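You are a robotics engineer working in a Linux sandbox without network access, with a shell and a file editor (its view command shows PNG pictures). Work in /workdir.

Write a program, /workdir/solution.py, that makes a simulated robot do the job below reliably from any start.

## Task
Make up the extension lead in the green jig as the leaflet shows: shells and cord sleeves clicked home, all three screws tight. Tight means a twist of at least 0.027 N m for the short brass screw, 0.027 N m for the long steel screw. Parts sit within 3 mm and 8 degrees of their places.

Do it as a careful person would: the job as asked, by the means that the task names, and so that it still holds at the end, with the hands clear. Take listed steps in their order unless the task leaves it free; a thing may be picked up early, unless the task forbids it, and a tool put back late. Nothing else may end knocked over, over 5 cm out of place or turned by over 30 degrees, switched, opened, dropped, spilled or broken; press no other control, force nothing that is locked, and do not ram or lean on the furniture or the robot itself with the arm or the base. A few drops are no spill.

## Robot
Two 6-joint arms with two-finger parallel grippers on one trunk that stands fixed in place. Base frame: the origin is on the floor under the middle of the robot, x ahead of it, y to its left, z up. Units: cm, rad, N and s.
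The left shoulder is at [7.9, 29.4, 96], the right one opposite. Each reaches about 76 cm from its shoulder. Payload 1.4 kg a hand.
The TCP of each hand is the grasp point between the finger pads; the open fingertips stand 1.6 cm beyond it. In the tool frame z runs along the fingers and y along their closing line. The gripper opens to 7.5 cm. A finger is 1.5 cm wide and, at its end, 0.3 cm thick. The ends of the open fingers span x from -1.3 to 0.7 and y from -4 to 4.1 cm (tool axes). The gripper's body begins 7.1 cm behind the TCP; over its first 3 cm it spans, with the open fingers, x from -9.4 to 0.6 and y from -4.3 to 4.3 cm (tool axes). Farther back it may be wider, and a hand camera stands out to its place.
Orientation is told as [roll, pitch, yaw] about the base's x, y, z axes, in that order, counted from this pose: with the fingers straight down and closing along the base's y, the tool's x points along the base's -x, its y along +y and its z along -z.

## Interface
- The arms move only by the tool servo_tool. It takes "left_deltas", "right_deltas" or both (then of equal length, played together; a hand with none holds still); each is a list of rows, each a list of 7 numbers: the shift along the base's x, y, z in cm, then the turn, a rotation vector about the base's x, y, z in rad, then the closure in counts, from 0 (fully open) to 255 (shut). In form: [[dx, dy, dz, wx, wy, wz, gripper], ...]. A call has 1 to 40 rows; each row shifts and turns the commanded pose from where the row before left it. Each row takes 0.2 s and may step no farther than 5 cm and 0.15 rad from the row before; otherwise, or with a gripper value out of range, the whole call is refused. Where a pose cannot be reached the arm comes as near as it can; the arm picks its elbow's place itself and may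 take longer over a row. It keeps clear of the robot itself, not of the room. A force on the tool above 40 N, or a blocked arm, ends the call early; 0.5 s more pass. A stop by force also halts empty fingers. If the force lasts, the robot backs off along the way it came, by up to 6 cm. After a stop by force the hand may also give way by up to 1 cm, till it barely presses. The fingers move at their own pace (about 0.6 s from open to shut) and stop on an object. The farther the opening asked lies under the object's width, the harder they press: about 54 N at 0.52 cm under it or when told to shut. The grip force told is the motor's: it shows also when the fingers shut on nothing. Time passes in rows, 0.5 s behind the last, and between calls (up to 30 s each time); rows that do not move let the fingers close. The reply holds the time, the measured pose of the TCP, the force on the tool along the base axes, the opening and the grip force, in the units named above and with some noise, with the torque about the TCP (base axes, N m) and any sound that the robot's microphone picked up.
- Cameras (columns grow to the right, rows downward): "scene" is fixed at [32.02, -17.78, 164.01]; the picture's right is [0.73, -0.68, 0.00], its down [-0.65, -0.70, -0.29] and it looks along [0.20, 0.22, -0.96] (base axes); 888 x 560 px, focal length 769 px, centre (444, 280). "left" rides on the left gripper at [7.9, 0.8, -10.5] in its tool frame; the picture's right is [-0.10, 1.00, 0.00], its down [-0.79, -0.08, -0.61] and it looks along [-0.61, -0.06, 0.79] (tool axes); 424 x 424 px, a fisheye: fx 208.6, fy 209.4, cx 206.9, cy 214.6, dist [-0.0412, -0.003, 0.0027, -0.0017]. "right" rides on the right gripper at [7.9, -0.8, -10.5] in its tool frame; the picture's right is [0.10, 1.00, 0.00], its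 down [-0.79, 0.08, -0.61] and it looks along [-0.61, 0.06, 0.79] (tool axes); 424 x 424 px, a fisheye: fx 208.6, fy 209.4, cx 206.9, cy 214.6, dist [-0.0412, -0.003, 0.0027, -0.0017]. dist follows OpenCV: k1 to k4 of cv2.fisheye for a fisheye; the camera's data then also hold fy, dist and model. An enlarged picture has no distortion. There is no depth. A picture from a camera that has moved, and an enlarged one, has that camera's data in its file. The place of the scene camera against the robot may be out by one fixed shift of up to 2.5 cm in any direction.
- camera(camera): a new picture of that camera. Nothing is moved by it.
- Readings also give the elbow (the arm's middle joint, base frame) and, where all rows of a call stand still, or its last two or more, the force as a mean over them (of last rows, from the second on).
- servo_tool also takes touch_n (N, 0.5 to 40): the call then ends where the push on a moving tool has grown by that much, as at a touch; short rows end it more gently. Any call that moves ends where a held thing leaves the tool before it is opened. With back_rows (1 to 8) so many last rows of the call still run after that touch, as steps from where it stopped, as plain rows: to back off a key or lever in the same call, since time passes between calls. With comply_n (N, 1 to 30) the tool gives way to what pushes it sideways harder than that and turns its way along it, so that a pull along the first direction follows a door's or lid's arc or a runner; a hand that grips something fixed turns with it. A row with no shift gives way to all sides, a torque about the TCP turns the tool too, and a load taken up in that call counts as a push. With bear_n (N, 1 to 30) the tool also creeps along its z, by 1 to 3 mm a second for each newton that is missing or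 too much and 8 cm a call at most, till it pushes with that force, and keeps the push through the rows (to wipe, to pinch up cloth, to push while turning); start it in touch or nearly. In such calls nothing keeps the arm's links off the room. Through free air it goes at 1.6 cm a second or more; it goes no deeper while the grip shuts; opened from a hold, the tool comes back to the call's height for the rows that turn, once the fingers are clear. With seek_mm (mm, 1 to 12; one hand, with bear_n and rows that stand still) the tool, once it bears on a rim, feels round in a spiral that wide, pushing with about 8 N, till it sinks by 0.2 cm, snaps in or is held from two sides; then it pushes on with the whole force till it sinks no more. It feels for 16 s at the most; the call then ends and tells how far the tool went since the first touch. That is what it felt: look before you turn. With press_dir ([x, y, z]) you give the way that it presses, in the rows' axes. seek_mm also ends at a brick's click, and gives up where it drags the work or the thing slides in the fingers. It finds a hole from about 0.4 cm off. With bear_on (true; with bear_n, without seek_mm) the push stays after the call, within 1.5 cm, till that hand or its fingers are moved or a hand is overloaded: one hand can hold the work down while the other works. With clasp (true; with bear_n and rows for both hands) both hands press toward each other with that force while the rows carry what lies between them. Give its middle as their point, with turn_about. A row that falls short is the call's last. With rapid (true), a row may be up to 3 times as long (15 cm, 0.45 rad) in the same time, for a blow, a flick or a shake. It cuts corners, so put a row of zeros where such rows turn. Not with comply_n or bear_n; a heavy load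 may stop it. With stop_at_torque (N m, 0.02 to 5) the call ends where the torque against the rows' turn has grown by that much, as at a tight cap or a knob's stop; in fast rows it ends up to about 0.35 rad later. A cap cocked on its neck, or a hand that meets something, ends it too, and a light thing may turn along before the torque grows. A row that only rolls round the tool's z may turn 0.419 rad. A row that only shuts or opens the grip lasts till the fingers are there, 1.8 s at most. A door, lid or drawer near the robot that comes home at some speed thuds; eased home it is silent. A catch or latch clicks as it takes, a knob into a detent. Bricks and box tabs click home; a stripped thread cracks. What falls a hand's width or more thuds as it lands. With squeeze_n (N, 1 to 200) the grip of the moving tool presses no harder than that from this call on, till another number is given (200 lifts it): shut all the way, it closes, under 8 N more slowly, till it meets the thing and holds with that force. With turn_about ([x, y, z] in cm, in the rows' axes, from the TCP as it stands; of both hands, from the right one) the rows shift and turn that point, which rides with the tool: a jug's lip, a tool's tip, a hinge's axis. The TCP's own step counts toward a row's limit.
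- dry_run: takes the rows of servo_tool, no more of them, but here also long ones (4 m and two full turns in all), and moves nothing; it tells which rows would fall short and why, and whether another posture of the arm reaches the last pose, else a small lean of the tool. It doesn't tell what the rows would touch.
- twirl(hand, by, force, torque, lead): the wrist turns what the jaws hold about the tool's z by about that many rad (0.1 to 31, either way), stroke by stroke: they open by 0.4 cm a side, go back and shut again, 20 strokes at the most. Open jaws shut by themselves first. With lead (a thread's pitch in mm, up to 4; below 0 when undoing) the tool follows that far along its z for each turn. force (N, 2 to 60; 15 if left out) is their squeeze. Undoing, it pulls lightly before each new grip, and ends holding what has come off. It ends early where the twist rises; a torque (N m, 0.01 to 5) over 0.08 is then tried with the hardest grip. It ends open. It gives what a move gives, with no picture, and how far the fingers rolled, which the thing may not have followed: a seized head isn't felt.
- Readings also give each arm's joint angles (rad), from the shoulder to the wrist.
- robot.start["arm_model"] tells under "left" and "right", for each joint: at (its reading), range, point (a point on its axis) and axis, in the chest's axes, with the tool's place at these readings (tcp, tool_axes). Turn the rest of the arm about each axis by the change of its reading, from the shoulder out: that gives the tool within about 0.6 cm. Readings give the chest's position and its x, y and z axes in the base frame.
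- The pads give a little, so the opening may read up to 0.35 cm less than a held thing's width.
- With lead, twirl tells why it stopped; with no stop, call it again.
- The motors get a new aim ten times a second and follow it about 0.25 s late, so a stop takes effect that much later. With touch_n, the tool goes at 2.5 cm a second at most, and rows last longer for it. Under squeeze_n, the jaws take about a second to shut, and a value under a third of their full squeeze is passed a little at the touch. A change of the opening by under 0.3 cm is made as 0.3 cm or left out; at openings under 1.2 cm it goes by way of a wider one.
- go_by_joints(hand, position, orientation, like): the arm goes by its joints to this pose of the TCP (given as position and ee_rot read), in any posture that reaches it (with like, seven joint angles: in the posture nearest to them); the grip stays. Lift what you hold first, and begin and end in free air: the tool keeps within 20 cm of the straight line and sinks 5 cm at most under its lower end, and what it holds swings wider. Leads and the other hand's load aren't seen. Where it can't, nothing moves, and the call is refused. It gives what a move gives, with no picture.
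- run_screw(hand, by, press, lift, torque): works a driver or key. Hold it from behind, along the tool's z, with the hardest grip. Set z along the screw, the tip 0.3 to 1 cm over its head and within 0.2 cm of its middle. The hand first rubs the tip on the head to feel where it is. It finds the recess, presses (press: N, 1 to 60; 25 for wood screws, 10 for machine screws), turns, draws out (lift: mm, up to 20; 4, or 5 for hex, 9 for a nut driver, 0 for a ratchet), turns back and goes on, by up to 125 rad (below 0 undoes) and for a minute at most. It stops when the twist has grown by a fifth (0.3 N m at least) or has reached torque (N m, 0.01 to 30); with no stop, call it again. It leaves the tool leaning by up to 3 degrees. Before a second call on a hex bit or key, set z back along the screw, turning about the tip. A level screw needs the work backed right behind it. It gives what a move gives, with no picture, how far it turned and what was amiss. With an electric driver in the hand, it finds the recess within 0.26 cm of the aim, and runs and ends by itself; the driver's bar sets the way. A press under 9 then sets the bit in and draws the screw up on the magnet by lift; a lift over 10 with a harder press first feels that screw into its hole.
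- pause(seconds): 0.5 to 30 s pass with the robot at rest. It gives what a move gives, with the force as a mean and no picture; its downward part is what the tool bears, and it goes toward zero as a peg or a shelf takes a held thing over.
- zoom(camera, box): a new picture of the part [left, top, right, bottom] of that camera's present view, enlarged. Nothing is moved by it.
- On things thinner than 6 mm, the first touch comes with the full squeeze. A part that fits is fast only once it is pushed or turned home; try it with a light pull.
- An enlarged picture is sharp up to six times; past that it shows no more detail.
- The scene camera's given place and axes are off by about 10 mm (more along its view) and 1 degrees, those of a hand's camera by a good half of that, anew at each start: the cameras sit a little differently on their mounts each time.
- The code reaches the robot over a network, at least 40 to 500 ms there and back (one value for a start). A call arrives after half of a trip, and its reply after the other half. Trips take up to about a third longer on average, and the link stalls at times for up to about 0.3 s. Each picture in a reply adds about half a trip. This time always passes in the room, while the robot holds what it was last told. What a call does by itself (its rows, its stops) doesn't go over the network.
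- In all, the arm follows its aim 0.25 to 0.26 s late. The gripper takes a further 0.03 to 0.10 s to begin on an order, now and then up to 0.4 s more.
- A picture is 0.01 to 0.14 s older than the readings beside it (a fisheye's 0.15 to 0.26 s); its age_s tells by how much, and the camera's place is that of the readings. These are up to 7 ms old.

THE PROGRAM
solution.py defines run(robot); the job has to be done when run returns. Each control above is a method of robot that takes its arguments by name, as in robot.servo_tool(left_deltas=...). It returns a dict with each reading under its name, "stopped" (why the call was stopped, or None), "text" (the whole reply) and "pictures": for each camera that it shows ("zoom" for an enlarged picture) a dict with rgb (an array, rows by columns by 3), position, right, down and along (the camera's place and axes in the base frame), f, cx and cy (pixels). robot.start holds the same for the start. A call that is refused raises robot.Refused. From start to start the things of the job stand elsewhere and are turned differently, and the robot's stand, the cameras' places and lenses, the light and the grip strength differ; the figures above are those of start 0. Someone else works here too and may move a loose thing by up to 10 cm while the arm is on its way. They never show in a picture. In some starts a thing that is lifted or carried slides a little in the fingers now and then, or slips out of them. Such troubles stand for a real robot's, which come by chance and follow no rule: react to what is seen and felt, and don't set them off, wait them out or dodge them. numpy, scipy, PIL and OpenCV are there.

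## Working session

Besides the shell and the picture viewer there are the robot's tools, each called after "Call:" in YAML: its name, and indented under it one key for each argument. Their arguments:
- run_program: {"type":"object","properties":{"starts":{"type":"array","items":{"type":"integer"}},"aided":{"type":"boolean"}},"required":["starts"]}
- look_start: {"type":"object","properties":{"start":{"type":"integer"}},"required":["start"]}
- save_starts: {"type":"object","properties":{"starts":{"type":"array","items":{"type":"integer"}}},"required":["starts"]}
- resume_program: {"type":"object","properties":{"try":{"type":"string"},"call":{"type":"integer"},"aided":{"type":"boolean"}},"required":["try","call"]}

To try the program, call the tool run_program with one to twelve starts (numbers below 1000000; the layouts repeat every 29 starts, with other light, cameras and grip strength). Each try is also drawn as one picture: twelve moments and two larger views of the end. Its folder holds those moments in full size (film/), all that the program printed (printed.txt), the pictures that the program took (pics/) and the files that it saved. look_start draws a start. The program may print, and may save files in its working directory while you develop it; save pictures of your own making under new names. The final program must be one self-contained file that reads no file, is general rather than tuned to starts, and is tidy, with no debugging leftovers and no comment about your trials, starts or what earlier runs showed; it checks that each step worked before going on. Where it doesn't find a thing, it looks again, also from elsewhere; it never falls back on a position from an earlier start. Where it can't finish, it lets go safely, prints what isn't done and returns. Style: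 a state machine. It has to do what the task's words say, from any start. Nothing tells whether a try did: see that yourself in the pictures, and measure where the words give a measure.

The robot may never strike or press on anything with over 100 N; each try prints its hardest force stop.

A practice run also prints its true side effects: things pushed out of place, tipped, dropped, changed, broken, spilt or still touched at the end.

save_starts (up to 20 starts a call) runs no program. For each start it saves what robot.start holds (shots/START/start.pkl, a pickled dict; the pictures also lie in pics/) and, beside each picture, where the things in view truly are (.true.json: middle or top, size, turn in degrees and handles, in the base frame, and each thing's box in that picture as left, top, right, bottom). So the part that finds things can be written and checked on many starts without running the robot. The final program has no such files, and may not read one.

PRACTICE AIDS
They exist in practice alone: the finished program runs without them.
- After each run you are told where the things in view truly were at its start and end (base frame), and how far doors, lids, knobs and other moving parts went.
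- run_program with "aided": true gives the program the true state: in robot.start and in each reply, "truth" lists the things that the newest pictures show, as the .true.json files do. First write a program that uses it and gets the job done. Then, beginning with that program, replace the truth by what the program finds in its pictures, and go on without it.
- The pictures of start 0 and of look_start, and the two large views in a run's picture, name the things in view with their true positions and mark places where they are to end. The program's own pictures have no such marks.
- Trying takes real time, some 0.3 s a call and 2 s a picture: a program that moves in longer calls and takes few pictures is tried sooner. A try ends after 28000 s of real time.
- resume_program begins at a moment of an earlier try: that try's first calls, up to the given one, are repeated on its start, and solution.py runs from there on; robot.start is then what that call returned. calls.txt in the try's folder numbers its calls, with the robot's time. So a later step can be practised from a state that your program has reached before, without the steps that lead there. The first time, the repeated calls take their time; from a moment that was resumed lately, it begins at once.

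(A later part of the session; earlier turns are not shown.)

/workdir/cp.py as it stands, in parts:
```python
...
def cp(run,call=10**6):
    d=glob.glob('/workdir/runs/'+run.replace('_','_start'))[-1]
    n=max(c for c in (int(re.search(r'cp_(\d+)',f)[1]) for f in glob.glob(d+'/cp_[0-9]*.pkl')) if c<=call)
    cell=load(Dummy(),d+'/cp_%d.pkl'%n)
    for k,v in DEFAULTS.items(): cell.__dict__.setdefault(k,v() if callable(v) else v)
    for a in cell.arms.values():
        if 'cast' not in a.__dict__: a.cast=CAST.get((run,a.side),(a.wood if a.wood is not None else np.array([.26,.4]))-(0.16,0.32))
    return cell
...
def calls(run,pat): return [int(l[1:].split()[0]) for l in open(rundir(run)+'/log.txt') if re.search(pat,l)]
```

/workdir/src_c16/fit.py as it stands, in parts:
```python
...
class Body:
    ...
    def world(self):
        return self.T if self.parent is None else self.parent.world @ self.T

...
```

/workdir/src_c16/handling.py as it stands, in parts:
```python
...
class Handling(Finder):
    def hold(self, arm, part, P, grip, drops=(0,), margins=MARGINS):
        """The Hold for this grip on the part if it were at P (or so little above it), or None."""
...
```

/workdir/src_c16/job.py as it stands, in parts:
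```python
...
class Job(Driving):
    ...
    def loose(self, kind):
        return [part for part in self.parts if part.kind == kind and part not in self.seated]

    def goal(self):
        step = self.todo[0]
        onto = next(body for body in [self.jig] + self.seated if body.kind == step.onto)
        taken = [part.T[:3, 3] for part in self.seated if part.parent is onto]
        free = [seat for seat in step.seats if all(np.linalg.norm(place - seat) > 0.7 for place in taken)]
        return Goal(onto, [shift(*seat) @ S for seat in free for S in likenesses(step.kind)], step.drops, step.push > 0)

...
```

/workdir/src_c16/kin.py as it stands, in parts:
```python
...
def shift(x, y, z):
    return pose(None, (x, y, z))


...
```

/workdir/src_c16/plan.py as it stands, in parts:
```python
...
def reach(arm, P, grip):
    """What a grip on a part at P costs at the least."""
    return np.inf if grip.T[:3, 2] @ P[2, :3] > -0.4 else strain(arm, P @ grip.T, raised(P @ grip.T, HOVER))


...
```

```bash
cd /workdir && cat src/plan.py
```

```text
from passing import *

# ---------------------------------------------------------------- choosing grips and ways

MAP_CORNER, MAP_CELL = np.array([-60.0, -22.0]), 0.2
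PASS_COST, STAGE_COST = 0.8, 1.6

Shove = namedtuple("Shove", "body way on_top arm T point")


class Goal:
    """The seats of a part on another body, the heights above them at which it may be let go, and how wide the fingers open then."""

    def __init__(self, onto, seats, drops, snug):
        self.onto, self.seats, self.drops = onto, seats, np.arange(drops[0], drops[1] + 0.01, 0.1)
        self.margins = MARGINS + (0.1,) * snug


def reach(arm, P, grip):
    """What a grip on a part at P costs at the least."""
    return np.inf if grip.T[:3, 2] @ P[2, :3] > -0.4 else strain(arm, P @ grip.T, raised(P @ grip.T, HOVER))


class Planner(Passing):
    def heights(self, *but):
        """A function that tells the height of the highest known thing at each point."""
        grid = np.full((220, 500), TABLE_Z, np.float32)
        pieces = [apply(b.world, piece) for b in self.obstacles(self.room, *but) for piece in b.solid.pieces]
        for corners in sorted(pieces, key=lambda c: c[:, 2].max()):
            outline = cv2.convexHull(np.round((corners[:, :2] - MAP_CORNER) / MAP_CELL).astype(np.int32))
            cv2.fillConvexPoly(grid, outline, float(corners[:, 2].max()))

        def height(points):
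            cells = np.clip(np.round((np.asarray(points)[..., :2] - MAP_CORNER) / MAP_CELL).astype(int), 0, (499, 219))
            return grid[cells[..., 1], cells[..., 0]]
        return height

    def stages(self, part, R):
        """Poses, each with a cost, in which the part could lie, resting like that, free and level on the board or the jig."""
        height, rest = self.heights(part), lying(part.kind, R)
        half = apply(rest, part.solid.corners).max(0)[:2]
        grid = np.array(list(product(*(np.linspace(-1, 1, int(4 * h) + 8) for h in half), [0])))
        spots = np.array(list(product(np.arange(*(9, 20) if part.corded else (-29, 4.1), 0.5), np.arange(-9, 6.1, 0.5), [0])))
        spots[:, 2] = height(spots)
        spots = spots[(np.abs(spots[:, 2]) < 0.1) | (np.abs(spots[:, 2] - JIG_CLEAR) < 0.1)]

        def levels(size, yaw):
            return height(spots[:, None] + (grid * np.r_[size, 0]) @ rz(yaw).T) - spots[:, 2:]

        poses = []
        for yaw in np.radians(np.arange(0, 1 if part.corded else 180, 30)):
            around = [levels(half + margin, yaw) for margin in (0.3, 0.7, 1.1, 1.5)]
            room = sum((level.max(1) < 0.05) * (0.5 + 0.5 * (level.min(1) > -0.05)) for level in around)
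            room *= np.abs(levels(np.maximum(0.7 * half, np.minimum(half + 0.6, 1.2)), yaw)).max(1) < 0.05
            cost, taken = 0.3 * (4 - room) + 0.2 * (spots[:, 2] < 1) + 0.04 * np.maximum(spots[:, 1], 0), []
            for k in np.argsort(cost)[:np.count_nonzero(room)]:
                if room[k] and len(taken) < 5 and all(np.linalg.norm(spots[k] - spot) > 6 for spot in taken):
                    taken.append(spots[k])
                    poses += [(cost[k], pose(rz(yaw + turn), spots[k]) @ rest) for turn in (0, np.pi)]
        return [(cost, P) for cost, P in poses if P[0, 0] > 0.5 or not part.corded]

    def set_down(self, arm):
        """Lay the held part on a free place, however it lies between the fingers."""
        part, options = arm.held, []
        places = sorted(self.stages(part, rests(part.kind)[0]), key=lambda place: place[0])[:40:2]
        for (cost, P), yaw, pitch in product(places, np.radians(np.arange(0, 360, 45)), PITCHES):
            T = pose(rz(yaw) @ DOWN @ ry(pitch))
            corners = [apply(*pair) for pair in ((T @ part.T, part.solid.corners), (T, FINGERS[1].corners))]
            middle, ground = apply(T @ part.T, part.solid.middle), apply(P, part.solid.corners)[:, 2].min()
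            lowest = np.vstack(corners)[:, 2].min()
            T = shift(*(apply(P, part.solid.middle) - middle)[:2], ground + 0.2 - lowest) @ T
            if (T @ part.T)[0, 0] > 0.6 or not part.corded:
                options.append((cost + middle[2] - lowest, T))

        def judge(item):
            cost, T = item
            cost += strain(arm, T, raised(T, HOVER))
            return cost < np.inf and gap(arm.solids(T, arm.width + 1.2, True), self.obstacles(), 0.1) >= 0.1 and (cost, T)

        T = cheapest([(option[0], option) for option in options], judge)[1]
        if T is None:
            raise Stuck("there is no place for the %s" % part.kind)
        self.go(arm, raised(T, HOVER))
        arm.set_on(T, within=0.25)
        self.let_go(arm, arm.width + 1.2)

    def any_hold(self, part, seed):
        """A Hold with which to take a part out of an awkward place or posture, or None; another seed favours other holds."""
        def judge(pair):
            hold = self.hold(pair[0], part, part.world, pair[1], PICK_DROPS + (0.14, 0.2))
            return hold and (hold.cost + pair[1].cost + random.uniform(0, 0.15 * seed), hold)

        random = np.random.default_rng(seed)
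        pairs = product(self.arms.values(), GRIPS[part.kind] + list(rough_grips(part.solid, part.world)))
        return cheapest([(grip.cost + reach(arm, part.world, grip), (arm, grip)) for arm, grip in pairs], judge, patience=6)[1]

    def cramp(self, part):
        """A cost for what stands round a part, and for there being no hold on it."""
        height, corners = self.heights(part), apply(part.world, part.solid.outline[::len(part.solid.outline) // 30])
        around = np.array([rz(k * np.pi / 4)[0] * margin for k in range(8) for margin in (0.3, 0.6, 0.9, 1.2)])
        held = any(self.hold(arm, part, part.world, grip, PICK_DROPS[-1:]) for arm, grip in product(self.arms.values(), GRIPS[part.kind]))
        return 6 * np.mean(height(corners[:, None] + around) > corners[:, 2].min() + 0.15) + 1.5 * (not held)

    def shover(self, body, way, steps, ground):
        """The cost and a Shove that takes a body through the steps: by a fingertip behind it, or else by one that bears on it."""
        def fits_at(arm, T):
            room = min(gap(arm.solids(raised(T, z), 0.0), things + [body] * (not on_top), 0.2) for z in (0.15 * (not on_top), 0.8))
            return room > 0.03 and min(room, *(gap(arm.solids(step @ T, 0.0), things, 0.2) for step in steps[2::2]))

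        things, points, across = self.obstacles(body), apply(body.world, body.solid.outline), np.cross(UP, way)
        turns, length = np.arctan2(way[1], way[0]) + np.radians([90, 180, 270]), steps[-1][:3, 3] @ way
        back, on_top = np.r_[body.middle[:2], ground + 0.06] + way * ((points - body.middle) @ way).min(), False
        for aside, behind in product((0, 0.3, -0.3, 0.55, -0.55), (0.55, 0.9)):
            cost, how = self.fingertip(back + aside * across - behind * way, turns, fits_at, WIDE)
            if how is not None:
                return 0.3 * cost + 0.5 * abs(aside), Shove(body, way * (length + behind - 0.3), on_top, *how)
        on_top = True
        for ahead, aside in product((0, 0.15, 0.3), (0, 0.4, -0.4, 0.8, -0.8)):
            spot = body.middle + aside * across + ahead * way
            under = points[(np.abs((points - spot) @ way) < 0.2) & (np.abs((points - spot) @ across) < 0.4)]
            if len(under) and under[:, 2].max() > body.middle[2] + 0.1:
                cost, how = self.fingertip(np.r_[spot[:2], under[:, 2].max()], turns, fits_at)
                if how is not None:
                    return 0.4 * length + 0.3 * cost + 0.5 * abs(aside) + ahead, Shove(body, way * length, on_top, *how)
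        return np.inf, None

    def best_shove(self, part, loose):
        """The Shove of a part, or of a loose one beside it, that makes most room round the part; or None."""
        def judge(item):
            cost, body, way, steps = item
            extra, shove = self.shover(body, way, steps, height(body.middle))
            return shove and (cost + extra, shove)

        options, height = [], self.heights(*loose)
        for body in (b for b in loose if b is part or gap([(part.world, part.solid)], [b], 1.0) < 1.0):
            start, things = body.T, self.obstacles(body)
            along = start[:3, 2] if "screw" in body.kind else start[:3, 0]
            for turn, length in product(np.arange(8) * np.pi / 4, (0.6, 1.5, 2.7, 4.2)):
                way = rz(turn) @ unit(along * (1, 1, 0))
                steps = [shift(*t * way + 0.12 * UP) for t in np.arange(0, length + 0.1, 0.3)]
                rooms = [gap([(step @ start, body.solid)], things, 0.1) for step in steps]
                track = body.middle + np.outer(np.arange(0.3, length + 0.4, 0.3), way)
                if min(rooms) > rooms[0] - 0.03 and np.ptp(height(track)) < 0.1 and track[-1, 1] > min(TABLE_EDGE + 0.6, track[0, 1]):
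                    body.T = shift(*length * way) @ start
                    cost = self.cramp(part) + 0.08 * length + 0.3 * abs(np.sin(2 * turn))
                    options.append((cost, (cost, body, way, steps)))
                    body.T = start
        return cheapest(options, judge, patience=3)[1]

    def shove(self, body, way, on_top, arm, T, point):
        """Slide a body over the ground with the shut fingers."""
        self.note("shove", body.kind, way, on_top, arm.side, T[:3, 0], T[:3, 2])
        T = self.come_over(arm, T, point, body)
        idle = arm.lower(raised(T, -0.4 if on_top else -0.1), point)
        arm.nudge((0.55 if on_top else 1) * idle * UP, step=0.5)
        T = shift(*(T - arm.T)[:2, 3], 0) @ arm.T
        for share in np.linspace(0, 1, int(np.linalg.norm(way) / 0.6) + 2)[1:]:
            arm.settle(shift(*share * way) @ T, point, within=(0.15, 0.15, 0.1), angle=0.04, tries=6 if on_top else 2)
        lag = arm.base[:3, :3] @ (arm.command - arm.read)[:3, 3]
        arm.nudge(-max(0.4, lag @ unit(way)) * unit(way))
        arm.rise(HOVER)
        body.T = shift(*way / 2) @ body.T


class Route:
    """Finds the cheapest way for a part to its goal: with one grip, from hand to hand, or by laying it down between."""

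    def __init__(self, cell, part, goal):
        self.cell, self.part, self.goal = cell, part, goal
        self.pairs = list(product(cell.arms.values(), GRIPS[part.kind]))
        self.finish, self.passing, self.least, self.stages = map(cache, (self.finish, self.passing, self.least, self.stages))

    def least(self, arm, grip):
        return min(reach(arm, self.goal.onto.world @ seat, grip) for seat in self.goal.seats)

    def bound(self, arm, grip):
        return min(self.least(arm, grip), PASS_COST + 0.5)

    def finish(self, arm, grip):
        """The cost, and the Hold and the seat, for seating the part with this grip."""
        def judge(seat):
            hold = self.cell.hold(arm, self.part, self.goal.onto.world @ seat, grip, self.goal.drops, self.goal.margins)
            return hold and (hold.cost, (hold, seat))

        return cheapest([(reach(arm, self.goal.onto.world @ seat, grip), seat) for seat in self.goal.seats], judge)

    def passing(self, giver, give, need=0.27):
        """The cost and the Meeting for passing the part to a grip with which the other hand can seat it."""
        taker = self.cell.other(giver)

        def judge(item):
            grip, S = item
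            cost = PASS_COST + grip.cost + self.finish(taker, grip)[0]
            meeting = cost < np.inf and self.cell.meeting(self.part, giver, give, Grip(S @ grip.T, grip.width), need)
            return meeting and (cost + meeting.cost, meeting)

        options = [(PASS_COST + 0.5 + grip.cost + self.least(taker, grip) + 0.5 * abs((S @ grip.T)[:3, 2] @ give.T[:3, 2]), (grip, S))
                   for grip, S in product(GRIPS[self.part.kind], likenesses(self.part.kind))]
        return cheapest(options, judge)

    def onward(self, arm, grip):
        cost = self.finish(arm, grip)[0]
        return cost if cost < PASS_COST + 1 else min(cost, self.passing(arm, grip)[0])

    def taking(self, P):
        """The cost and the Hold for taking the part at P, so that it need not be laid down again."""
        def judge(pair):
            hold = self.cell.hold(pair[0], self.part, P, pair[1], PICK_DROPS)
            return hold and (hold.cost + pair[1].cost + self.onward(*pair), hold)

        options = [(grip.cost + reach(arm, P, grip), (arm, grip)) for arm, grip in self.pairs]
        return cheapest([(cost + self.bound(*pair), pair) for cost, pair in options if cost < np.inf], judge)

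    def stages(self, k):
        """Places where the part could lie in its k-th way, each with a lower bound of what it costs from there."""
        found = []
        for cost, P in self.cell.stages(self.part, rests(self.part.kind)[k]):
            options = [(grip.cost + reach(arm, P, grip), (arm, grip)) for arm, grip in self.pairs if grip.cost < 1.2]
            options = [(own + self.bound(*pair), (own, pair)) for own, pair in options if own < np.inf]
            found.append((cost, cheapest(options, lambda item: (item[0] + self.onward(*item[1]), item))[0], P))
        return found

    def laying(self, arm, grip, limit=np.inf):
        """The cost, and the Hold and the part's pose, for laying it down from this grip where it can be taken better."""
        def judge(item):
            cost, P, S = item
            hold = self.cell.hold(arm, self.part, P @ S, grip, np.arange(0, 0.7, 0.1))
            return hold and (STAGE_COST + cost + hold.cost + self.taking(P)[0], (hold, P @ S))

        options = []
        for k, R in enumerate(rests(self.part.kind)):
            S = min(likenesses(self.part.kind), key=lambda S: (R @ S[:3, :3] @ grip.T[:3, 2])[2])
            if (R @ S[:3, :3] @ grip.T[:3, 2])[2] < -0.5:
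                options += [(STAGE_COST + cost + ahead + reach(arm, P @ S, grip), (cost, P, S)) for cost, ahead, P in self.stages(k)]
        return cheapest(options, judge, limit, 3)

    def first_hold(self):
        """The cost, and the Hold with which to take the part where it lies (or None)."""
        P = self.part.world
        cost, best = self.taking(P)
        if cost > STAGE_COST + 0.8:
            for arm in self.cell.arms.values():
                options = sorted(((grip.cost + reach(arm, P, grip), grip) for grip in GRIPS[self.part.kind]), key=lambda o: o[0])
                holds = filter(None, (self.cell.hold(arm, self.part, P, grip, PICK_DROPS) for bound, grip in options if bound < np.inf))
                for hold in islice(holds, 3):
                    own = hold.cost + hold.grip.cost
                    cost, best = min((cost, best), (own + self.laying(arm, hold.grip, cost - own)[0], hold), key=lambda o: o[0])
        self.cell.note("route", self.part.kind, cost)
        return cost, best

    def next_step(self, arm):
        """What to do with the held part: ("SEAT", (Hold, seat)), ("PASS", Meeting) or ("LAY", (Hold, pose))."""
        present, meant = arm.present_grip(), arm.meant_grip
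        near = np.linalg.norm(twist(inv(meant.T) @ present.T) * (1, 1, 1, 2, 2, 2)) < 0.25
        for grip in [meant, present][::1 if near else -1]:
            cost, how = self.finish(arm, grip)
            steps = [("SEAT", cost + (how is not None and reach(arm, self.goal.onto.world @ how[1], present)), how)]
            if steps[0][1] > PASS_COST + 2:
                steps.append(("PASS", *self.passing(arm, grip, 0.27 if grip is meant else 0.15)))
                steps.append(("LAY", *self.laying(arm, grip, min(step[1] for step in steps) - 0.7)))
            name, cost, how = min(steps, key=lambda step: step[1])
            self.cell.note("step", name, cost, near)
            if cost < np.inf:
                return name, how
        raise Stuck("the %s cannot be taken on as it is held" % self.part.kind)
```

```bash
cd /workdir && cat cp.py off.sh; cat t21.py; cat src/grips.py
```

```text
"""offline: cell=cp('071_33',410) loads the checkpoint at or before that call"""
from exp import *
import re
class Dummy:
    start={}; Refused=Exception
def cp(run,call=10**6):
    d=glob.glob('/workdir/runs/'+run.replace('_','_start'))[-1]
    n=max(c for c in (int(re.search(r'cp_(\d+)',f)[1]) for f in glob.glob(d+'/cp_[0-9]*.pkl')) if c<=call)
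    cell=load(Dummy(),d+'/cp_%d.pkl'%n)
    for k,v in DEFAULTS.items(): cell.__dict__.setdefault(k,v() if callable(v) else v)
    for a in cell.arms.values():
        if 'cast' not in a.__dict__: a.cast=CAST.get((run,a.side),(a.wood if a.wood is not None else np.array([.26,.4]))-(0.16,0.32))
    return cell
CAST={('071_34','left'):np.array([.19,.11]),('071_34','right'):np.array([.21,.14])}
DEFAULTS=dict(dragged=lambda:np.zeros(3),heard=0,jammed=False,false_leads=list,unregistered=list,unlearnt=list,unsurveyed=list,overview=list)
import json
def rundir(run): return glob.glob('/workdir/runs/'+run.replace('_','_start'))[-1]
@cache
def files(run):
    fs=sorted(int(os.path.basename(f).split('_')[0]) for f in glob.glob(rundir(run)+'/pics/*_zoom.png'))
    cs=[int(l.split()[0]) for l in open(rundir(run)+'/calls.txt') if l.strip().endswith('zoom')]
    assert len(fs)<=len(cs),(len(fs),len(cs))
    return dict(zip(cs,fs))
def pic(run,n):
    f=rundir(run)+'/pics/%03d_zoom'%files(run)[n]; p=json.load(open(f+'.json')); p['rgb']=np.array(Image.open(f+'.png').convert('RGB')); return p
def piclist(run,lo=0,hi=10**6): return sorted(n for n in files(run) if lo<=n<=hi)
@cache
def trace(run):
    rows=[]
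    for l in open(rundir(run)+'/trace.txt'):
        m=re.match(r'(\d+) (\w) n.*\| at +(\S+) +(\S+) +(\S+) w(\S+)',l)
        if m: rows.append((int(m[1]),m[2],np.array([float(m[k]) for k in (3,4,5)]),float(m[6])))
    return rows
def seen(cell,run,n):
    """the arm and the Shot of recorded picture n; the arm is put where it then was"""
    p=pic(run,n); opts=[]
    for arm in cell.arms.values():
        rows=[r for r in trace(run) if r[0]<n and r[1]==arm.side[0]]
        read=camera_pose(p)@inv(arm.told_mount); q=inverse(arm.side,read)
        if rows and q is not None: opts.append((np.linalg.norm(apply(arm.pose_at(q),(0,0,TIP_Z))-rows[-1][2]),arm.side,read,rows[-1][3]))
    _,side,read,w=min(opts,key=lambda o:o[0]); arm=cell.arms[side]; arm.width=w
    for b,s in zip(arm.fingers,(1,-1)): b.T=shift(0,s*w/2,0)
    arm.moved_to(read)
    return arm,Shot(p,Body(np.eye(4),None,arm.camera).doubt((0.01,0.01,0.08,0.001,0.001,0.001)),arm.cast)
def calls(run,pat): return [int(l[1:].split()[0]) for l in open(rundir(run)+'/log.txt') if re.search(pat,l)]
#!/bin/bash
# off.sh script.py : run an offline script with its logs in runs_off
cd /workdir/runs_off; f=$1; shift; python3 /workdir/$f "$@"
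from cp import *
from multiprocessing import Pool
def job(run):
    c=calls(run,'== PICK cream lower')[0]; cell=cp(run,c); cell.note=lambda *a:None; out=[run+' robot at %s'%cell.arms['right'].base[:2,3].round(0)]
    way=cell.drag_needed()
    if way is not None: cell.jig.T=shift(*way*0.85)@cell.jig.T; out[0]+=' drag %s'%way.round(1)
    todo=list(cell.todo)
    for k,step in enumerate(todo[:10]):
        cell.todo=todo[k:]
        parts=cell.loose(step.kind)
        if not parts: out.append(' %s: none'%step.kind); continue
        g=cell.goal(); (cost,h),part=min(((Route(cell,p,g).first_hold(),p) for p in parts),key=lambda o:o[0][0])
        out.append(' %s %.1f %s'%(step.kind[:9],cost,'%s q3=%.2f'%(h.arm.side[0],h.arm.joints_for(h.T)[2]) if h else None))
        part.parent,part.T=g.onto,g.seats[0]; cell.seated.append(part)
    return ';'.join(out)
for s in Pool(2).imap(job,sys.argv[1:]): print(s,flush=True)
from arm import *

# ---------------------------------------------------------------- ways to hold each part

FINGER_OUTLINE = np.array([(EDGE_X, -1.0), (EDGE_X, 1.46), (0.54, TIP_Z), (-0.45, TIP_Z), (-0.95, 1.08)])
PITCHES, STEEP = np.radians([0, -12, 12, -24, 24, -34, 34]), np.radians([-24, -32, -40, -46])
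WIDE = np.radians([0, -12, 12, -24, 24, -36, 34, -48])


def pad_point(pitch, depth):
    """The middle of the finger's pad (tool axes) at that height over the finger's lowest corner."""
    down, side = np.array([-np.sin(pitch), np.cos(pitch)]), np.array([np.cos(pitch), np.sin(pitch)])
    rim = np.vstack([np.linspace(a, b, 40) for a, b in zip(FINGER_OUTLINE[:-1], FINGER_OUTLINE[1:])])
    level = (rim @ down).max() - depth
    under = rim[rim @ down >= level] @ side
    x, z = level * down + (under.min() + under.max()) / 2 * side
    return np.array([x, 0, z])


def pinches(middles, half, across, downs, depth, cost=0.0, pitches=PITCHES, rolls=(0,), flips=(1, -1)):
    """Grips on a block-shaped place of a part; the fingers reach that deep past the face they come in by."""
    axes = {"x": np.eye(3)[0], "y": np.eye(3)[1], "z": np.eye(3)[2]}
    width = 2 * np.dot(half, axes[across])
    for middle, name, flip, roll, pitch in product(middles, downs.split(), flips, np.radians(rolls), pitches):
        y, z = flip * axes[across], axes[name[1]] * (1 if name[0] == "+" else -1)
        reach = max(depth, 0.3 + width / 2 * abs(np.sin(roll))) if roll else depth
        point = middle + z * (0.55 * reach - abs(np.dot(half, z)))
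        R = np.c_[np.cross(y, z), y, z] @ rx(roll) @ ry(pitch)
        yield Grip(pose(R, point - R @ pad_point(pitch, 0.45 * reach)), width, cost + 1.5 * (pitch - 0.1) ** 2 + 9 * abs(roll))


def shell_grips(xs, half, depth):
    middles = [(x, 0, half[2]) for x in xs]
    return [*pinches(middles, half, "y", "-z", depth, rolls=(0, -4, 4, -8, 8, -13, 13)), *pinches(middles, half, "y", "+z", depth, 0.5),
            *pinches(middles, half, "z", "-y +y", 0.9, 0.5)]


def screw_grips(shank, depth):
    head, half = [(0, 0, -0.13)], (0.27, 0.27, 0.13)
    return [*pinches(head, half, "y", "-z", depth, 0, WIDE, flips=(1,)), *pinches([(0, 0, -0.17)], half, "y", "-x", 0.46, 0, np.radians([-36, -42])),
            *pinches([(0, 0, -shank)], (0.145, 0.145, 0.4), "y", "-x", 0.26), *pinches(head, half, "y", "-x", 0.46, 0.5)]


def prong_grips():
    pin, block = [(x, 0, 0.15) for x in (-0.35, -0.6, -0.8)], [(x, 0, 0.0) for x in (1.0, 1.25)]
    grips = [*pinches(pin[:2], (0.6, 0.2, 0.2), "y", "-z +z", 0.34), *pinches(block, (0.35, 0.25, 0.35), "y", "-z +z", 0.52, 0.3),
             *pinches(block, (0.35, 0.25, 0.35), "z", "-y +y", 0.38, 0.3), *pinches(pin, (0.6, 0.2, 0.2), "z", "-y +y", 0.34, 0.4)]
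    for grip in grips:
        pad = apply(grip.T, (0, 0, 1.4))[0]
        grip.cost += 0.25 * (pad < 0.3 and grip.T[0, 0] > 0) + 0.8 * max(0, -0.4 - pad, pad - 1.1)
    return grips


def rail_grips():
    clips, half = [(x, 0, 0.0) for x in (0, -2.8, 2.8)], (0.4, 0.21, 0.555)
    grips = [*pinches(clips, half, "y", "-z +z", 0.4), *pinches(clips, half, "z", "-y +y", 0.33)]
    for grip in grips:
        grip.cost += 0.15 * abs(grip.T[0, 3])
    return grips


def sleeve_grips(leverage):
    """The leverage is the cost of each centimetre between the neck and the grip."""
    half = (0.6, 0.44, 0.45)
    grips = [grip for x in (0.62, 0.9, 1.15) for grip in pinches([(x, 0, 0)], half, "y", "-z", 0.62, leverage * (x - 0.62))]
    return [*grips, *pinches([(1.25, 0, 0)], half, "y", "+z", 0.62, 0.5), *pinches([(1.25, 0, 0)], half, "z", "-y +y", 0.62, 0.5)]


GRIPS = {
    "cream lower shell": [*shell_grips((0, -2.4, 2.4), (0.6, 1.83, 0.45), 0.62),
                          *pinches([(x, 0, 0.45) for x in BLOCK_SCREWS], (0.38, 0.38, 0.45), "x", "-z", 0.5, 0.5, STEEP)],
    "cream upper shell": shell_grips((0, -2.4, 2.4), (0.6, 1.85, 0.565), 0.75),
    "white lower shell": [*shell_grips((-0.55, -0.25), (0.6, 1.37, 0.34), 0.48),
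                          *pinches([(PLUG_SCREW, 0, 0.34)], (0.38, 0.38, 0.34), "x", "-z", 0.38, 0.5, STEEP)],
    "white upper shell": shell_grips((-0.55, -0.25), (0.6, 1.37, 0.34), 0.5),
    "black sleeve": sleeve_grips(3.0), "white sleeve": sleeve_grips(0.0), "prong": prong_grips(), "rail": rail_grips(),
    "steel screw": screw_grips(1.45, 0.42), "brass screw": screw_grips(1.17, 0.38),
    "jig": [*pinches([(x, BLOCK_Y, 2.3) for x in (4.1, -4.1)], (0.2, 2.3, 0.5), "y", "-z", 0.85)],
}


def rough_grips(solid, P):
    """Grips from above, across or along a thing that lies at P in whatever way."""
    points, middle = apply(P, solid.outline), apply(P, solid.middle)
    long = P[:3, np.argmax(solid.high - solid.low)]
    for turn in np.radians([0, 20, -20, 90, 180, 200, 160, 270]):
        frame = pose(rz(np.arctan2(long[1], long[0]) + turn), middle) @ pose(DOWN)
        local = apply(inv(frame), points)
        for x in np.linspace(local[:, 0].min() - 0.2, local[:, 0].max() + 0.2, 9):
            slab = local[np.abs(local[:, 0] - x) < 0.55]
            if len(slab) and np.ptp(slab[:, 0]) > 0.25 and np.ptp(slab[:, 1]) < OPEN - 1.1:
                low, high = slab.min(0), slab.max(0)
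                place, half = np.r_[x, (low + high)[1:] / 2], (high - low) / 2
                for grip in pinches([place], half, "y", "+z", min(1.6 * half[2], 0.9), 0, WIDE, (0, -10, 10), (1,)):
                    yield Grip(inv(P) @ frame @ grip.T, grip.width, grip.cost + abs(x) / solid.radius + 1.5 * abs(np.sin(2 * turn)) + abs(np.sin(turn)), True)


def shun(kind, failed):
    """Make the grips dearer that are like one that has failed."""
    for grip in GRIPS.get(kind, ()):
        if any(np.linalg.norm(twist(inv(S @ grip.T) @ failed.T) * (1, 1, 1, 3, 3, 3)) < 0.6 for S in likenesses(kind)):
            grip.cost += 0.5


# The screwdriver is fetched by its neck from the side, and worked on the roll joint's axis, deep between the fingers.
SIDEWAYS = ry(-1.22) @ DOWN @ rz(np.pi)
FETCHING_GRIP = Grip(pose(SIDEWAYS, (0, 0, 7.4) - SIDEWAYS @ (-0.1, 0, 0.8)), 1.9)
WORKING_GRIP = Grip(pose(DOWN, (0, 0, 13.4) - DOWN @ (-TCP_OFFSET, 0, -5.4)), 1.66)
```

```bash
cd /workdir && cat src/handling.py
```

```text
from search import *

# ---------------------------------------------------------------- taking parts up and putting them down

HOVER, SQUEEZE, PUSHES = 2.2, 15, (6, 11, 15, 18, 21, 24, 27, 30)
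PICK_DROPS, MARGINS, NECK = (0, 0.04, 0.08), (0.55, 0.35, 0.22), (-0.6, 0, 0)


class Hold:
    """An arm with a grip on a part: the hand's pose, how far it stays too high, the opening to come and go with, the cost."""

    def __init__(self, arm, grip, T, drop, opening, cost):
        self.arm, self.grip, self.T, self.drop, self.opening, self.cost = arm, grip, T, drop, opening, cost


def fits(width, grip):
    """Whether fingers that have shut to that width can have the part between them."""
    return max(grip.width - 0.4, 0.35 * grip.width) < width < grip.width + 0.2 or grip.rough and width > 0.09


def sideways(T):
    return T[2, 2] > -0.39


def way_out(T):
    """Upward, but along the faces of the fingers; backward for a hand that comes from the side."""
    return -T[:3, 2] if sideways(T) else unit(UP - T[2, 1] * T[:3, 1])


def backed(T, distance):
    return shift(*distance * way_out(T)) @ T


def strain(arm, *poses):
    """A cost for coming near the arm's limits at these poses; infinite beyond them."""
    cost = 0.0
    for T in poses:
        q = arm.joints_for(T)
        if slack(q) < 0.04 or q[2] < 0.56:
            return np.inf
        cost = max(cost, 0.4 / np.sin(min(q[2] - FORE_BEND, 1.5)) - 0.4 + 3 * max(0, 0.12 - slack(q)) + 4 * max(0, 0.75 - q[2]))
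    return cost


class Handling(Finder):
    def hold(self, arm, part, P, grip, drops=(0,), margins=MARGINS):
        """The Hold for this grip on the part if it were at P (or so little above it), or None."""
        if grip.T[:3, 2] @ P[2, :3] > -0.4 or strain(arm, P @ grip.T, raised(P @ grip.T, HOVER)) == np.inf:
            return None
        things = self.obstacles(part)
        for drop in drops:
            T = raised(P @ grip.T, drop)
            if gap(arm.solids(T, grip.width), things, 0.1) < 0.05:
                continue
            beside = things + [Body(raised(P, drop), part.solid)]
            rooms = []
            for margin in margins:
                room = 0.25
                for height in (0.2, 0.9, 1.8):
                    room = room > 0.04 and gap(arm.solids(backed(T, height), grip.width + 2 * margin), beside, room)
                if room > 0.04 and gap(arm.solids(T, grip.width + 2 * margin)[:2], beside, 0.1) > 0.02:
                    rooms.append((4 * max(0, 0.2 - room) + 0.55 - margin, margin))
                    if room >= 0.2:
                        break
            if rooms:
                cost, margin = min(rooms)
                return Hold(arm, grip, T, drop, grip.width + 2 * margin, cost + strain(arm, T, raised(T, HOVER)) + 1.5 * (drop - drops[0]))
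        return None

    def unsettle(self, part):
        """Allow for a part having been knocked, or having slid between the fingers."""
        holder = next((arm for arm in self.arms.values() if arm.held is part), None)
        if holder is None:
            part.doubt((0.4, 0.4, 0.12, 0.03, 0.03, 0.15), pose(None, part.middle))
        else:
            part.doubt((0.3, 0.02, 0.3, 0.02, 0.2, 0.02), holder.T @ shift(0, 0, 1))
        if part.kind == "prong":
            part.doubt((0, 0, 0, 0.2, 0.05, 0), part.world @ shift(0, 0, 0.15))

    def outbid(self, part, shots):
        """Search widely round a part; if another pose suits the pictures clearly better, leave it there, in doubt."""
        T, cov, views = part.T, part.cov, [(shot, [part], self.screens) for _, shot in shots]
        self.unsettle(part)
        bids = [(Fit(views, [part]).solve((1.6, 1.0)).evidence() + 4, T)]
        for order in (views, views[::-1])[:len(views)]:
            part.T = T
            fit = Fit(order, [part]).search(4)
            bids.append((fit.evidence() - 0.4 * fit.u @ fit.u, part.T))
        part.T = max(bids, key=lambda bid: bid[0])[1]
        if part.T is T:
            part.cov = cov
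        return part.T is not T

    def sight(self, arms, part, radius=None, also=(), point=None, search=False):
        """Look from one or both hands at a part that should be about where it is known to be, and place it better."""
        point, radius = part.middle if point is None else point, radius or part.solid.radius + 1.5
        shots, before = [(arm, arm.picture(point, radius)) for arm in arms], (part.T, part.cov)
        held = any(arm.held is part for arm in self.arms.values())
        for attempt, search in enumerate((search, True)):
            fit = self.fit(shots, [part, *also], search)
            if attempt == 0 and fit.lengths(self.jig)[1] > 250 and fit.share(self.jig) < 0.28:
                fit.undo()
                self.find_jig(arms[-1])
                fit = self.fit(shots, [part, *also], search)
            if len(shots) > 1 and fit.share(None, shots[1][1]) < 0.35:
                fit.undo()
                shots = shots[:1]
                fit = self.fit(shots, [part, *also], search)
            if part.solid.brass and self.outbid(part, shots):
                fit.start[0] = part.T
                fit = Fit(fit.views, fit.free, fit.start).adopt().solve((2.5, 1.6, 1.0))
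                self.note("outbid", shots[0][0], fit)
            if fit.share() > 0.33 and fit.evidence(part) > (-1.5 if held else 8 if part.kind in ("prong", "rail") else 4):
                self.accept(fit)
                return fit
            fit.undo()
            self.unsettle(part)
        part.T, part.cov = before
        raise Lost("the %s is not where it was" % part.kind)

    def eyes(self, arm, part, P, T):
        """The hands that watch the part at P while this hand is at T."""
        points = apply(P, part.solid.outline[::len(part.solid.outline) // 40])
        return [arm] + [self.other(arm)] * self.post_spotter(arm, apply(P, part.solid.middle), T, points)

    def grasp(self, part, hold, squeeze):
        """Shut the fingers on a part; tells the hands that watch it, and by what motion the hand missed its grip."""
        arm, grip = hold.arm, hold.grip
        arm.grip(hold.opening)
        self.go(arm, backed(part.world @ grip.T, HOVER))
        eyes = self.eyes(arm, part, part.world, part.world @ grip.T)
        arm.settle(backed(part.world @ grip.T, HOVER - 0.4), within=(0.25, 0.25, 0.3), angle=0.03)
        part.doubt((0.06, 0.06, 0.02, 0.01, 0.01, 0.02), pose(None, part.middle))
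        self.sight(eyes, part)
        arm.settle(backed(part.world @ grip.T, 0.8), within=(0.1, 0.1, 0.15), angle=0.02)
        self.sight(eyes, part)
        T = raised(part.world @ grip.T, hold.drop)
        if slack(arm.joints_for(T)) < 0:
            raise Stuck("the %s lies out of reach" % part.kind)
        touches = gap(arm.solids(raised(T, -0.12), hold.opening), self.obstacles(part), 0.1) < 0.02
        if sideways(T):
            arm.settle(T, within=0.07, angle=0.025)
        else:
            arm.lower(raised(T, -0.15 * touches))
        off = twist(inv(part.world @ grip.T) @ arm.T)
        arm.grip(0, squeeze)
        self.note("shut", off, arm.width, grip.width, arm.grip_force)
        if not fits(arm.width, grip):
            arm.grip(hold.opening)
            arm.rise(HOVER, way=way_out(arm.T))
            raise Lost("the fingers missed the %s" % part.kind)
        return eyes, off

    def pick(self, part, hold, squeeze=SQUEEZE, lift=3.0):
        arm, grip = hold.arm, hold.grip
        eyes, off = self.grasp(part, hold, squeeze)
        arm.take_over(part, grip, off, (0.07, 0.03, 0.07, 0.03, 0.03, 0.015))
        arm.rise(lift)
        if grip.width > 0.8:
            self.sight(eyes, part)

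    def bear_down(self, arm, point, most=PUSHES[-1]):
        """Press down with a point of the hand, harder and harder; tells whether something has clicked home and stayed."""
        heard, led = arm.clicks, np.zeros(6)
        for force in PUSHES:
            step, snapped = arm.give(-force * UP, point) - led, arm.clicks > heard
            stopped = arm.lead(step, 4, 2)
            led = 0 * led if stopped else led + step
            self.note("press", force, arm.force, apply(arm.T, point))
            if stopped or snapped or force >= most:
                break
        arm.lead(-led, 6)
        self.jog_jig()
        return arm.clicks > heard

    def let_go(self, arm, opening, onto=None):
        part, arm.held = arm.held, None
        part.attach(onto)
        arm.grip(opening)
        arm.rise(HOVER, way=way_out(arm.T))
        part.doubt((0.1, 0.1, 0.15, 0.04, 0.04, 0.04), pose(None, part.middle), anew=True)

    def put(self, hold, onto, seat, mouth, push=0, tries=4):
        """Lower the held part onto its seat on another body, and push it so hard; it begins to enter at the mouth's height."""
        arm = hold.arm
        part, drop = arm.held, hold.drop
        fiddly = part.kind in ("prong", "rail") and onto is not self.board

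        def aim(height):
            return raised(onto.world @ seat, height) @ inv(part.T)

        def point():
            return apply(part.T, np.r_[part.solid.middle[:2], part.solid.low[2]])

        self.go(arm, aim(mouth + 1.2))
        eyes = self.eyes(arm, part, raised(onto.world @ seat, mouth), aim(mouth))
        arm.settle(aim(mouth + 0.7), point(), within=(0.25, 0.25, 0.25), angle=0.03)
        self.sight(eyes, part, also=[onto])
        for _ in range(tries):
            if slack(arm.joints_for(aim(drop))) < 0 or gap(arm.solids(aim(drop + 0.3)), self.obstacles(), 0.1) < 0:
                raise Stuck("the %s has shifted between the fingers" % part.kind)
            arm.settle(aim(mouth + 0.2), point(), within=(0.06, 0.06, 0.1))
            self.sight(eyes, part, also=[onto])
            arm.settle(aim(mouth + 0.1), point(), within=(0.05, 0.05, 0.15))
            arm.set_on(aim(drop + (0 if fiddly else 0.1)), point())
            self.note("put", arm.miss(aim(drop), point()), arm.force)
            part.doubt((0.02, 0.01, 0.02, 0.01, 0.1 if fiddly else 0.04, 0.01), arm.T @ shift(0, 0, 1.4))
            if fiddly:
                self.sight(eyes, part, also=[onto])
                self.note("proud", part.proud(onto.world @ seat), twist(inv(onto.world @ seat) @ part.world))
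            if part.proud(onto.world @ seat) < (mouth - 0.12 if fiddly else drop + min(0.75, mouth)):
                break
            arm.rise(0.6, point())
            self.jog_jig()
        else:
            raise Stuck("the %s does not go in" % part.kind)
        if push:
            arm.grip(0, 200)
            self.bear_down(arm, apply(part.T, NECK), push)
        self.let_go(arm, hold.opening, onto)
        self.jog_jig()
        part.T = seat
        self.sight(eyes, part, also=[onto])
        self.note("seat", part.kind, twist(inv(seat) @ part.T))

    def withdraw(self, arm):
        """Draw a hand back from the other hand, or up from whatever it is near."""
        other = self.other(arm)
        solids = arm.solids(arm.T, loaded=True)
        if arm.held is None and gap(solids, other.bodies + [other.held] * (other.held is not None), 1.5) < 1.5:
            arm.glide(shift(*-4.0 * arm.T[:3, 2]), step=0.4)
        elif gap(solids, self.obstacles(), 1.5) < 1.5:
            arm.rise(HOVER, way=way_out(arm.T) if arm.held is None else UP)
        self.make_room(arm)

    def fingertip(self, spot, turns, fits_at, pitches=WIDE[:5], opening=0.0):
        """The cost, and the arm, its pose and its fingertip's point, for touching a spot with both fingers shut, or with one."""
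        def judge(item):
            cost, arm, T, point = item
            room = fits_at(arm, T)
            return room > 0.03 and (cost + 4 * (0.2 - room), (arm, T, point))

        options = []
        for arm, yaw, pitch, side in product(self.arms.values(), turns, pitches, (1, -1) if opening else (0,)):
            R, point = rz(yaw) @ DOWN @ ry(pitch), pad_point(pitch, 0.03) + (0, side * (opening / 2 + 0.15), 0)
            T = pose(R, spot - R @ point)
            cost = strain(arm, T, raised(T, HOVER)) + 3 * (pitch - 0.1) ** 2
            if cost < np.inf:
                q = arm.joints_for(T)
                yielding = np.abs(jacobian(arm.side, q, apply(forward(arm.side, q), point))[2] / STIFFNESS).max()
                cost += 0.1 * np.abs(q - arm.q).sum() + max(0, 0.35 - slack(q)) + 5 * max(0, yielding - 0.6)
                options.append((cost, (cost, arm, T, point)))
        return cheapest(options, judge)

    def come_over(self, arm, T, point, part, under=None, opening=0.0):
        """Bring the fingers just over their pose T by a part, looking at it and at what is under it; tells T as it is then known."""
        anchor = under or part
        beside = apply(inv(anchor.world), apply(T, point))
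        arm.grip(opening, SQUEEZE)
        self.go(arm, raised(T, 1.6))
        for height, within in ((1.2, 0.25), (0.6, 0.07)):
            arm.settle(raised(T, height), point, within=(within, within, 0.3), angle=0.03)
            self.sight([arm], part, also=[under] if under else [])
            T = shift(*apply(anchor.world, beside) - apply(T, point)) @ T
        return T

    def press(self, part, seat, spot):
        """Press on a spot of a part that lies on its seat, harder and harder; tells whether it has clicked home and stayed."""
        things, P = self.obstacles(), part.parent.world @ seat
        turns = np.arctan2(P[1, 0], P[0, 0]) + np.radians(spot.turns)
        best = self.fingertip(np.r_[apply(P, spot.place)[:2], apply(part.world, spot.place)[2]], turns,
                              lambda arm, T: gap(arm.solids(raised(T, 0.25), spot.opening), things, 0.2), spot.pitches, spot.opening)[1]
        if best is None:
            return False
        (arm, T, point), before = best, part.T
        T = self.come_over(arm, T, point, part, part.parent, spot.opening)
        if np.linalg.norm((part.T - before)[:2, 3]) > 0.25:
            raise Lost("the %s has been moved" % part.kind)
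        arm.lower(raised(T, -0.1), point, 0.1)
        clicked = self.bear_down(arm, point)
        arm.rise(HOVER)
        if clicked:
            part.T = seat
            part.doubt((0.04, 0.04, 0.02, 0.008, 0.008, 0.01), anew=True)
            return True
        part.doubt((0.05, 0.05, 0.2, 0.04, 0.04, 0.02), pose(None, part.middle), anew=True)
        self.sight([arm], part, also=[part.parent])
        return False
```

```bash
cd /workdir && cat > t30.py <<'X'
from cp import *
for run,call in (('087_75',436),('087_20',0)):
    c=call or calls(run,'== FREE prong')[0]
    cell=cp(run,c); cell.note=lambda *a:None
    print(run,c,'dragged',cell.dragged.round(2),'jig',cell.jig.world[:3,3].round(2),[ (s,a.base[:2,3].round(1)) for s,a in cell.arms.items()])
    g=cell.goal(); part=cell.loose('prong')[0]
    print([tw(s).round(2) for s in g.seats])
    for extra in (0,0.5,1,2):
      T0=cell.jig.T; cell.jig.T=shift(0,-extra,0)@T0
      for arm in cell.arms.values():
        rows=[]
        for grip in GRIPS['prong']:
            for seat in g.seats:
                P=g.onto.world@seat
                r=reach(arm,P,grip)
                if r<np.inf:
                    h=cell.hold(arm,part,P,grip,g.drops,g.margins); rows.append((round(r,2),h is not None))
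        print(extra,arm.side,len(rows),sum(r[1] for r in rows),sorted(r[0] for r in rows if r[1])[:4])
      cell.jig.T=T0
X
./off.sh t30.py; grep -E "DRAG|drag" runs/087_start{20,75,21,22,26,27}/log.txt | cut -c1-120
```

```text
087_75 436 dragged [ 2.18 -3.6   0.  ] jig [ 2.02 -3.41 -0.06] [('left', array([ -2.5, -52.1])), ('right', array([ -1.7, -53.9]))]
[array([-2.25,  0.95,  0.55,  0.  ,  0.  ,  0.  ])]
0 left 5 4 [np.float64(0.46), np.float64(0.49), np.float64(1.61), np.float64(1.78)]
0 right 18 5 [np.float64(0.22), np.float64(0.32), np.float64(0.33), np.float64(0.5)]
0.5 left 5 4 [np.float64(0.42), np.float64(0.44), np.float64(1.01), np.float64(1.13)]
0.5 right 20 7 [np.float64(0.18), np.float64(0.26), np.float64(0.27), np.float64(0.35)]
1 left 4 4 [np.float64(0.38), np.float64(0.41), np.float64(0.59), np.float64(0.69)]
1 right 22 7 [np.float64(0.16), np.float64(0.22), np.float64(0.23), np.float64(0.28)]
2 left 6 6 [np.float64(0.35), np.float64(0.37), np.float64(0.46), np.float64(0.49)]
2 right 24 9 [np.float64(0.11), np.float64(0.16), np.float64(0.16), np.float64(0.22)]
087_20 529 dragged [ 1.98 -3.52  0.  ] jig [ 1.9  -3.36 -0.06] [('left', array([ -2.1, -53.9])), ('right', array([ -1.8, -53.8]))]
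[array([-2.25,  0.95,  0.55,  0.  ,  0.  ,  0.  ])]
0 left 0 0 []
0 right 16 5 [np.float64(0.26), np.float64(0.41), np.float64(0.46), np.float64(1.13)]
0.5 left 0 0 []
0.5 right 18 5 [np.float64(0.22), np.float64(0.33), np.float64(0.34), np.float64(0.61)]
1 left 0 0 []
1 right 19 6 [np.float64(0.18), np.float64(0.27), np.float64(0.28), np.float64(0.37)]
2 left 2 2 [np.float64(1.44), np.float64(1.62)]
2 right 22 7 [np.float64(0.13), np.float64(0.19), np.float64(0.19), np.float64(0.25)]
runs/087_start20/log.txt:[208 515s] == DRAG cream lower shell real 722 cpu 121
runs/087_start75/log.txt:[210 467s] == DRAG cream lower shell real 739 cpu 119
runs/087_start21/log.txt:[224 552s] == DRAG cream lower shell real 782 cpu 130
runs/087_start22/log.txt:[191 441s] == DRAG cream lower shell real 679 cpu 111
runs/087_start27/log.txt:[195 512s] == DRAG cream lower shell real 734 cpu 117
```

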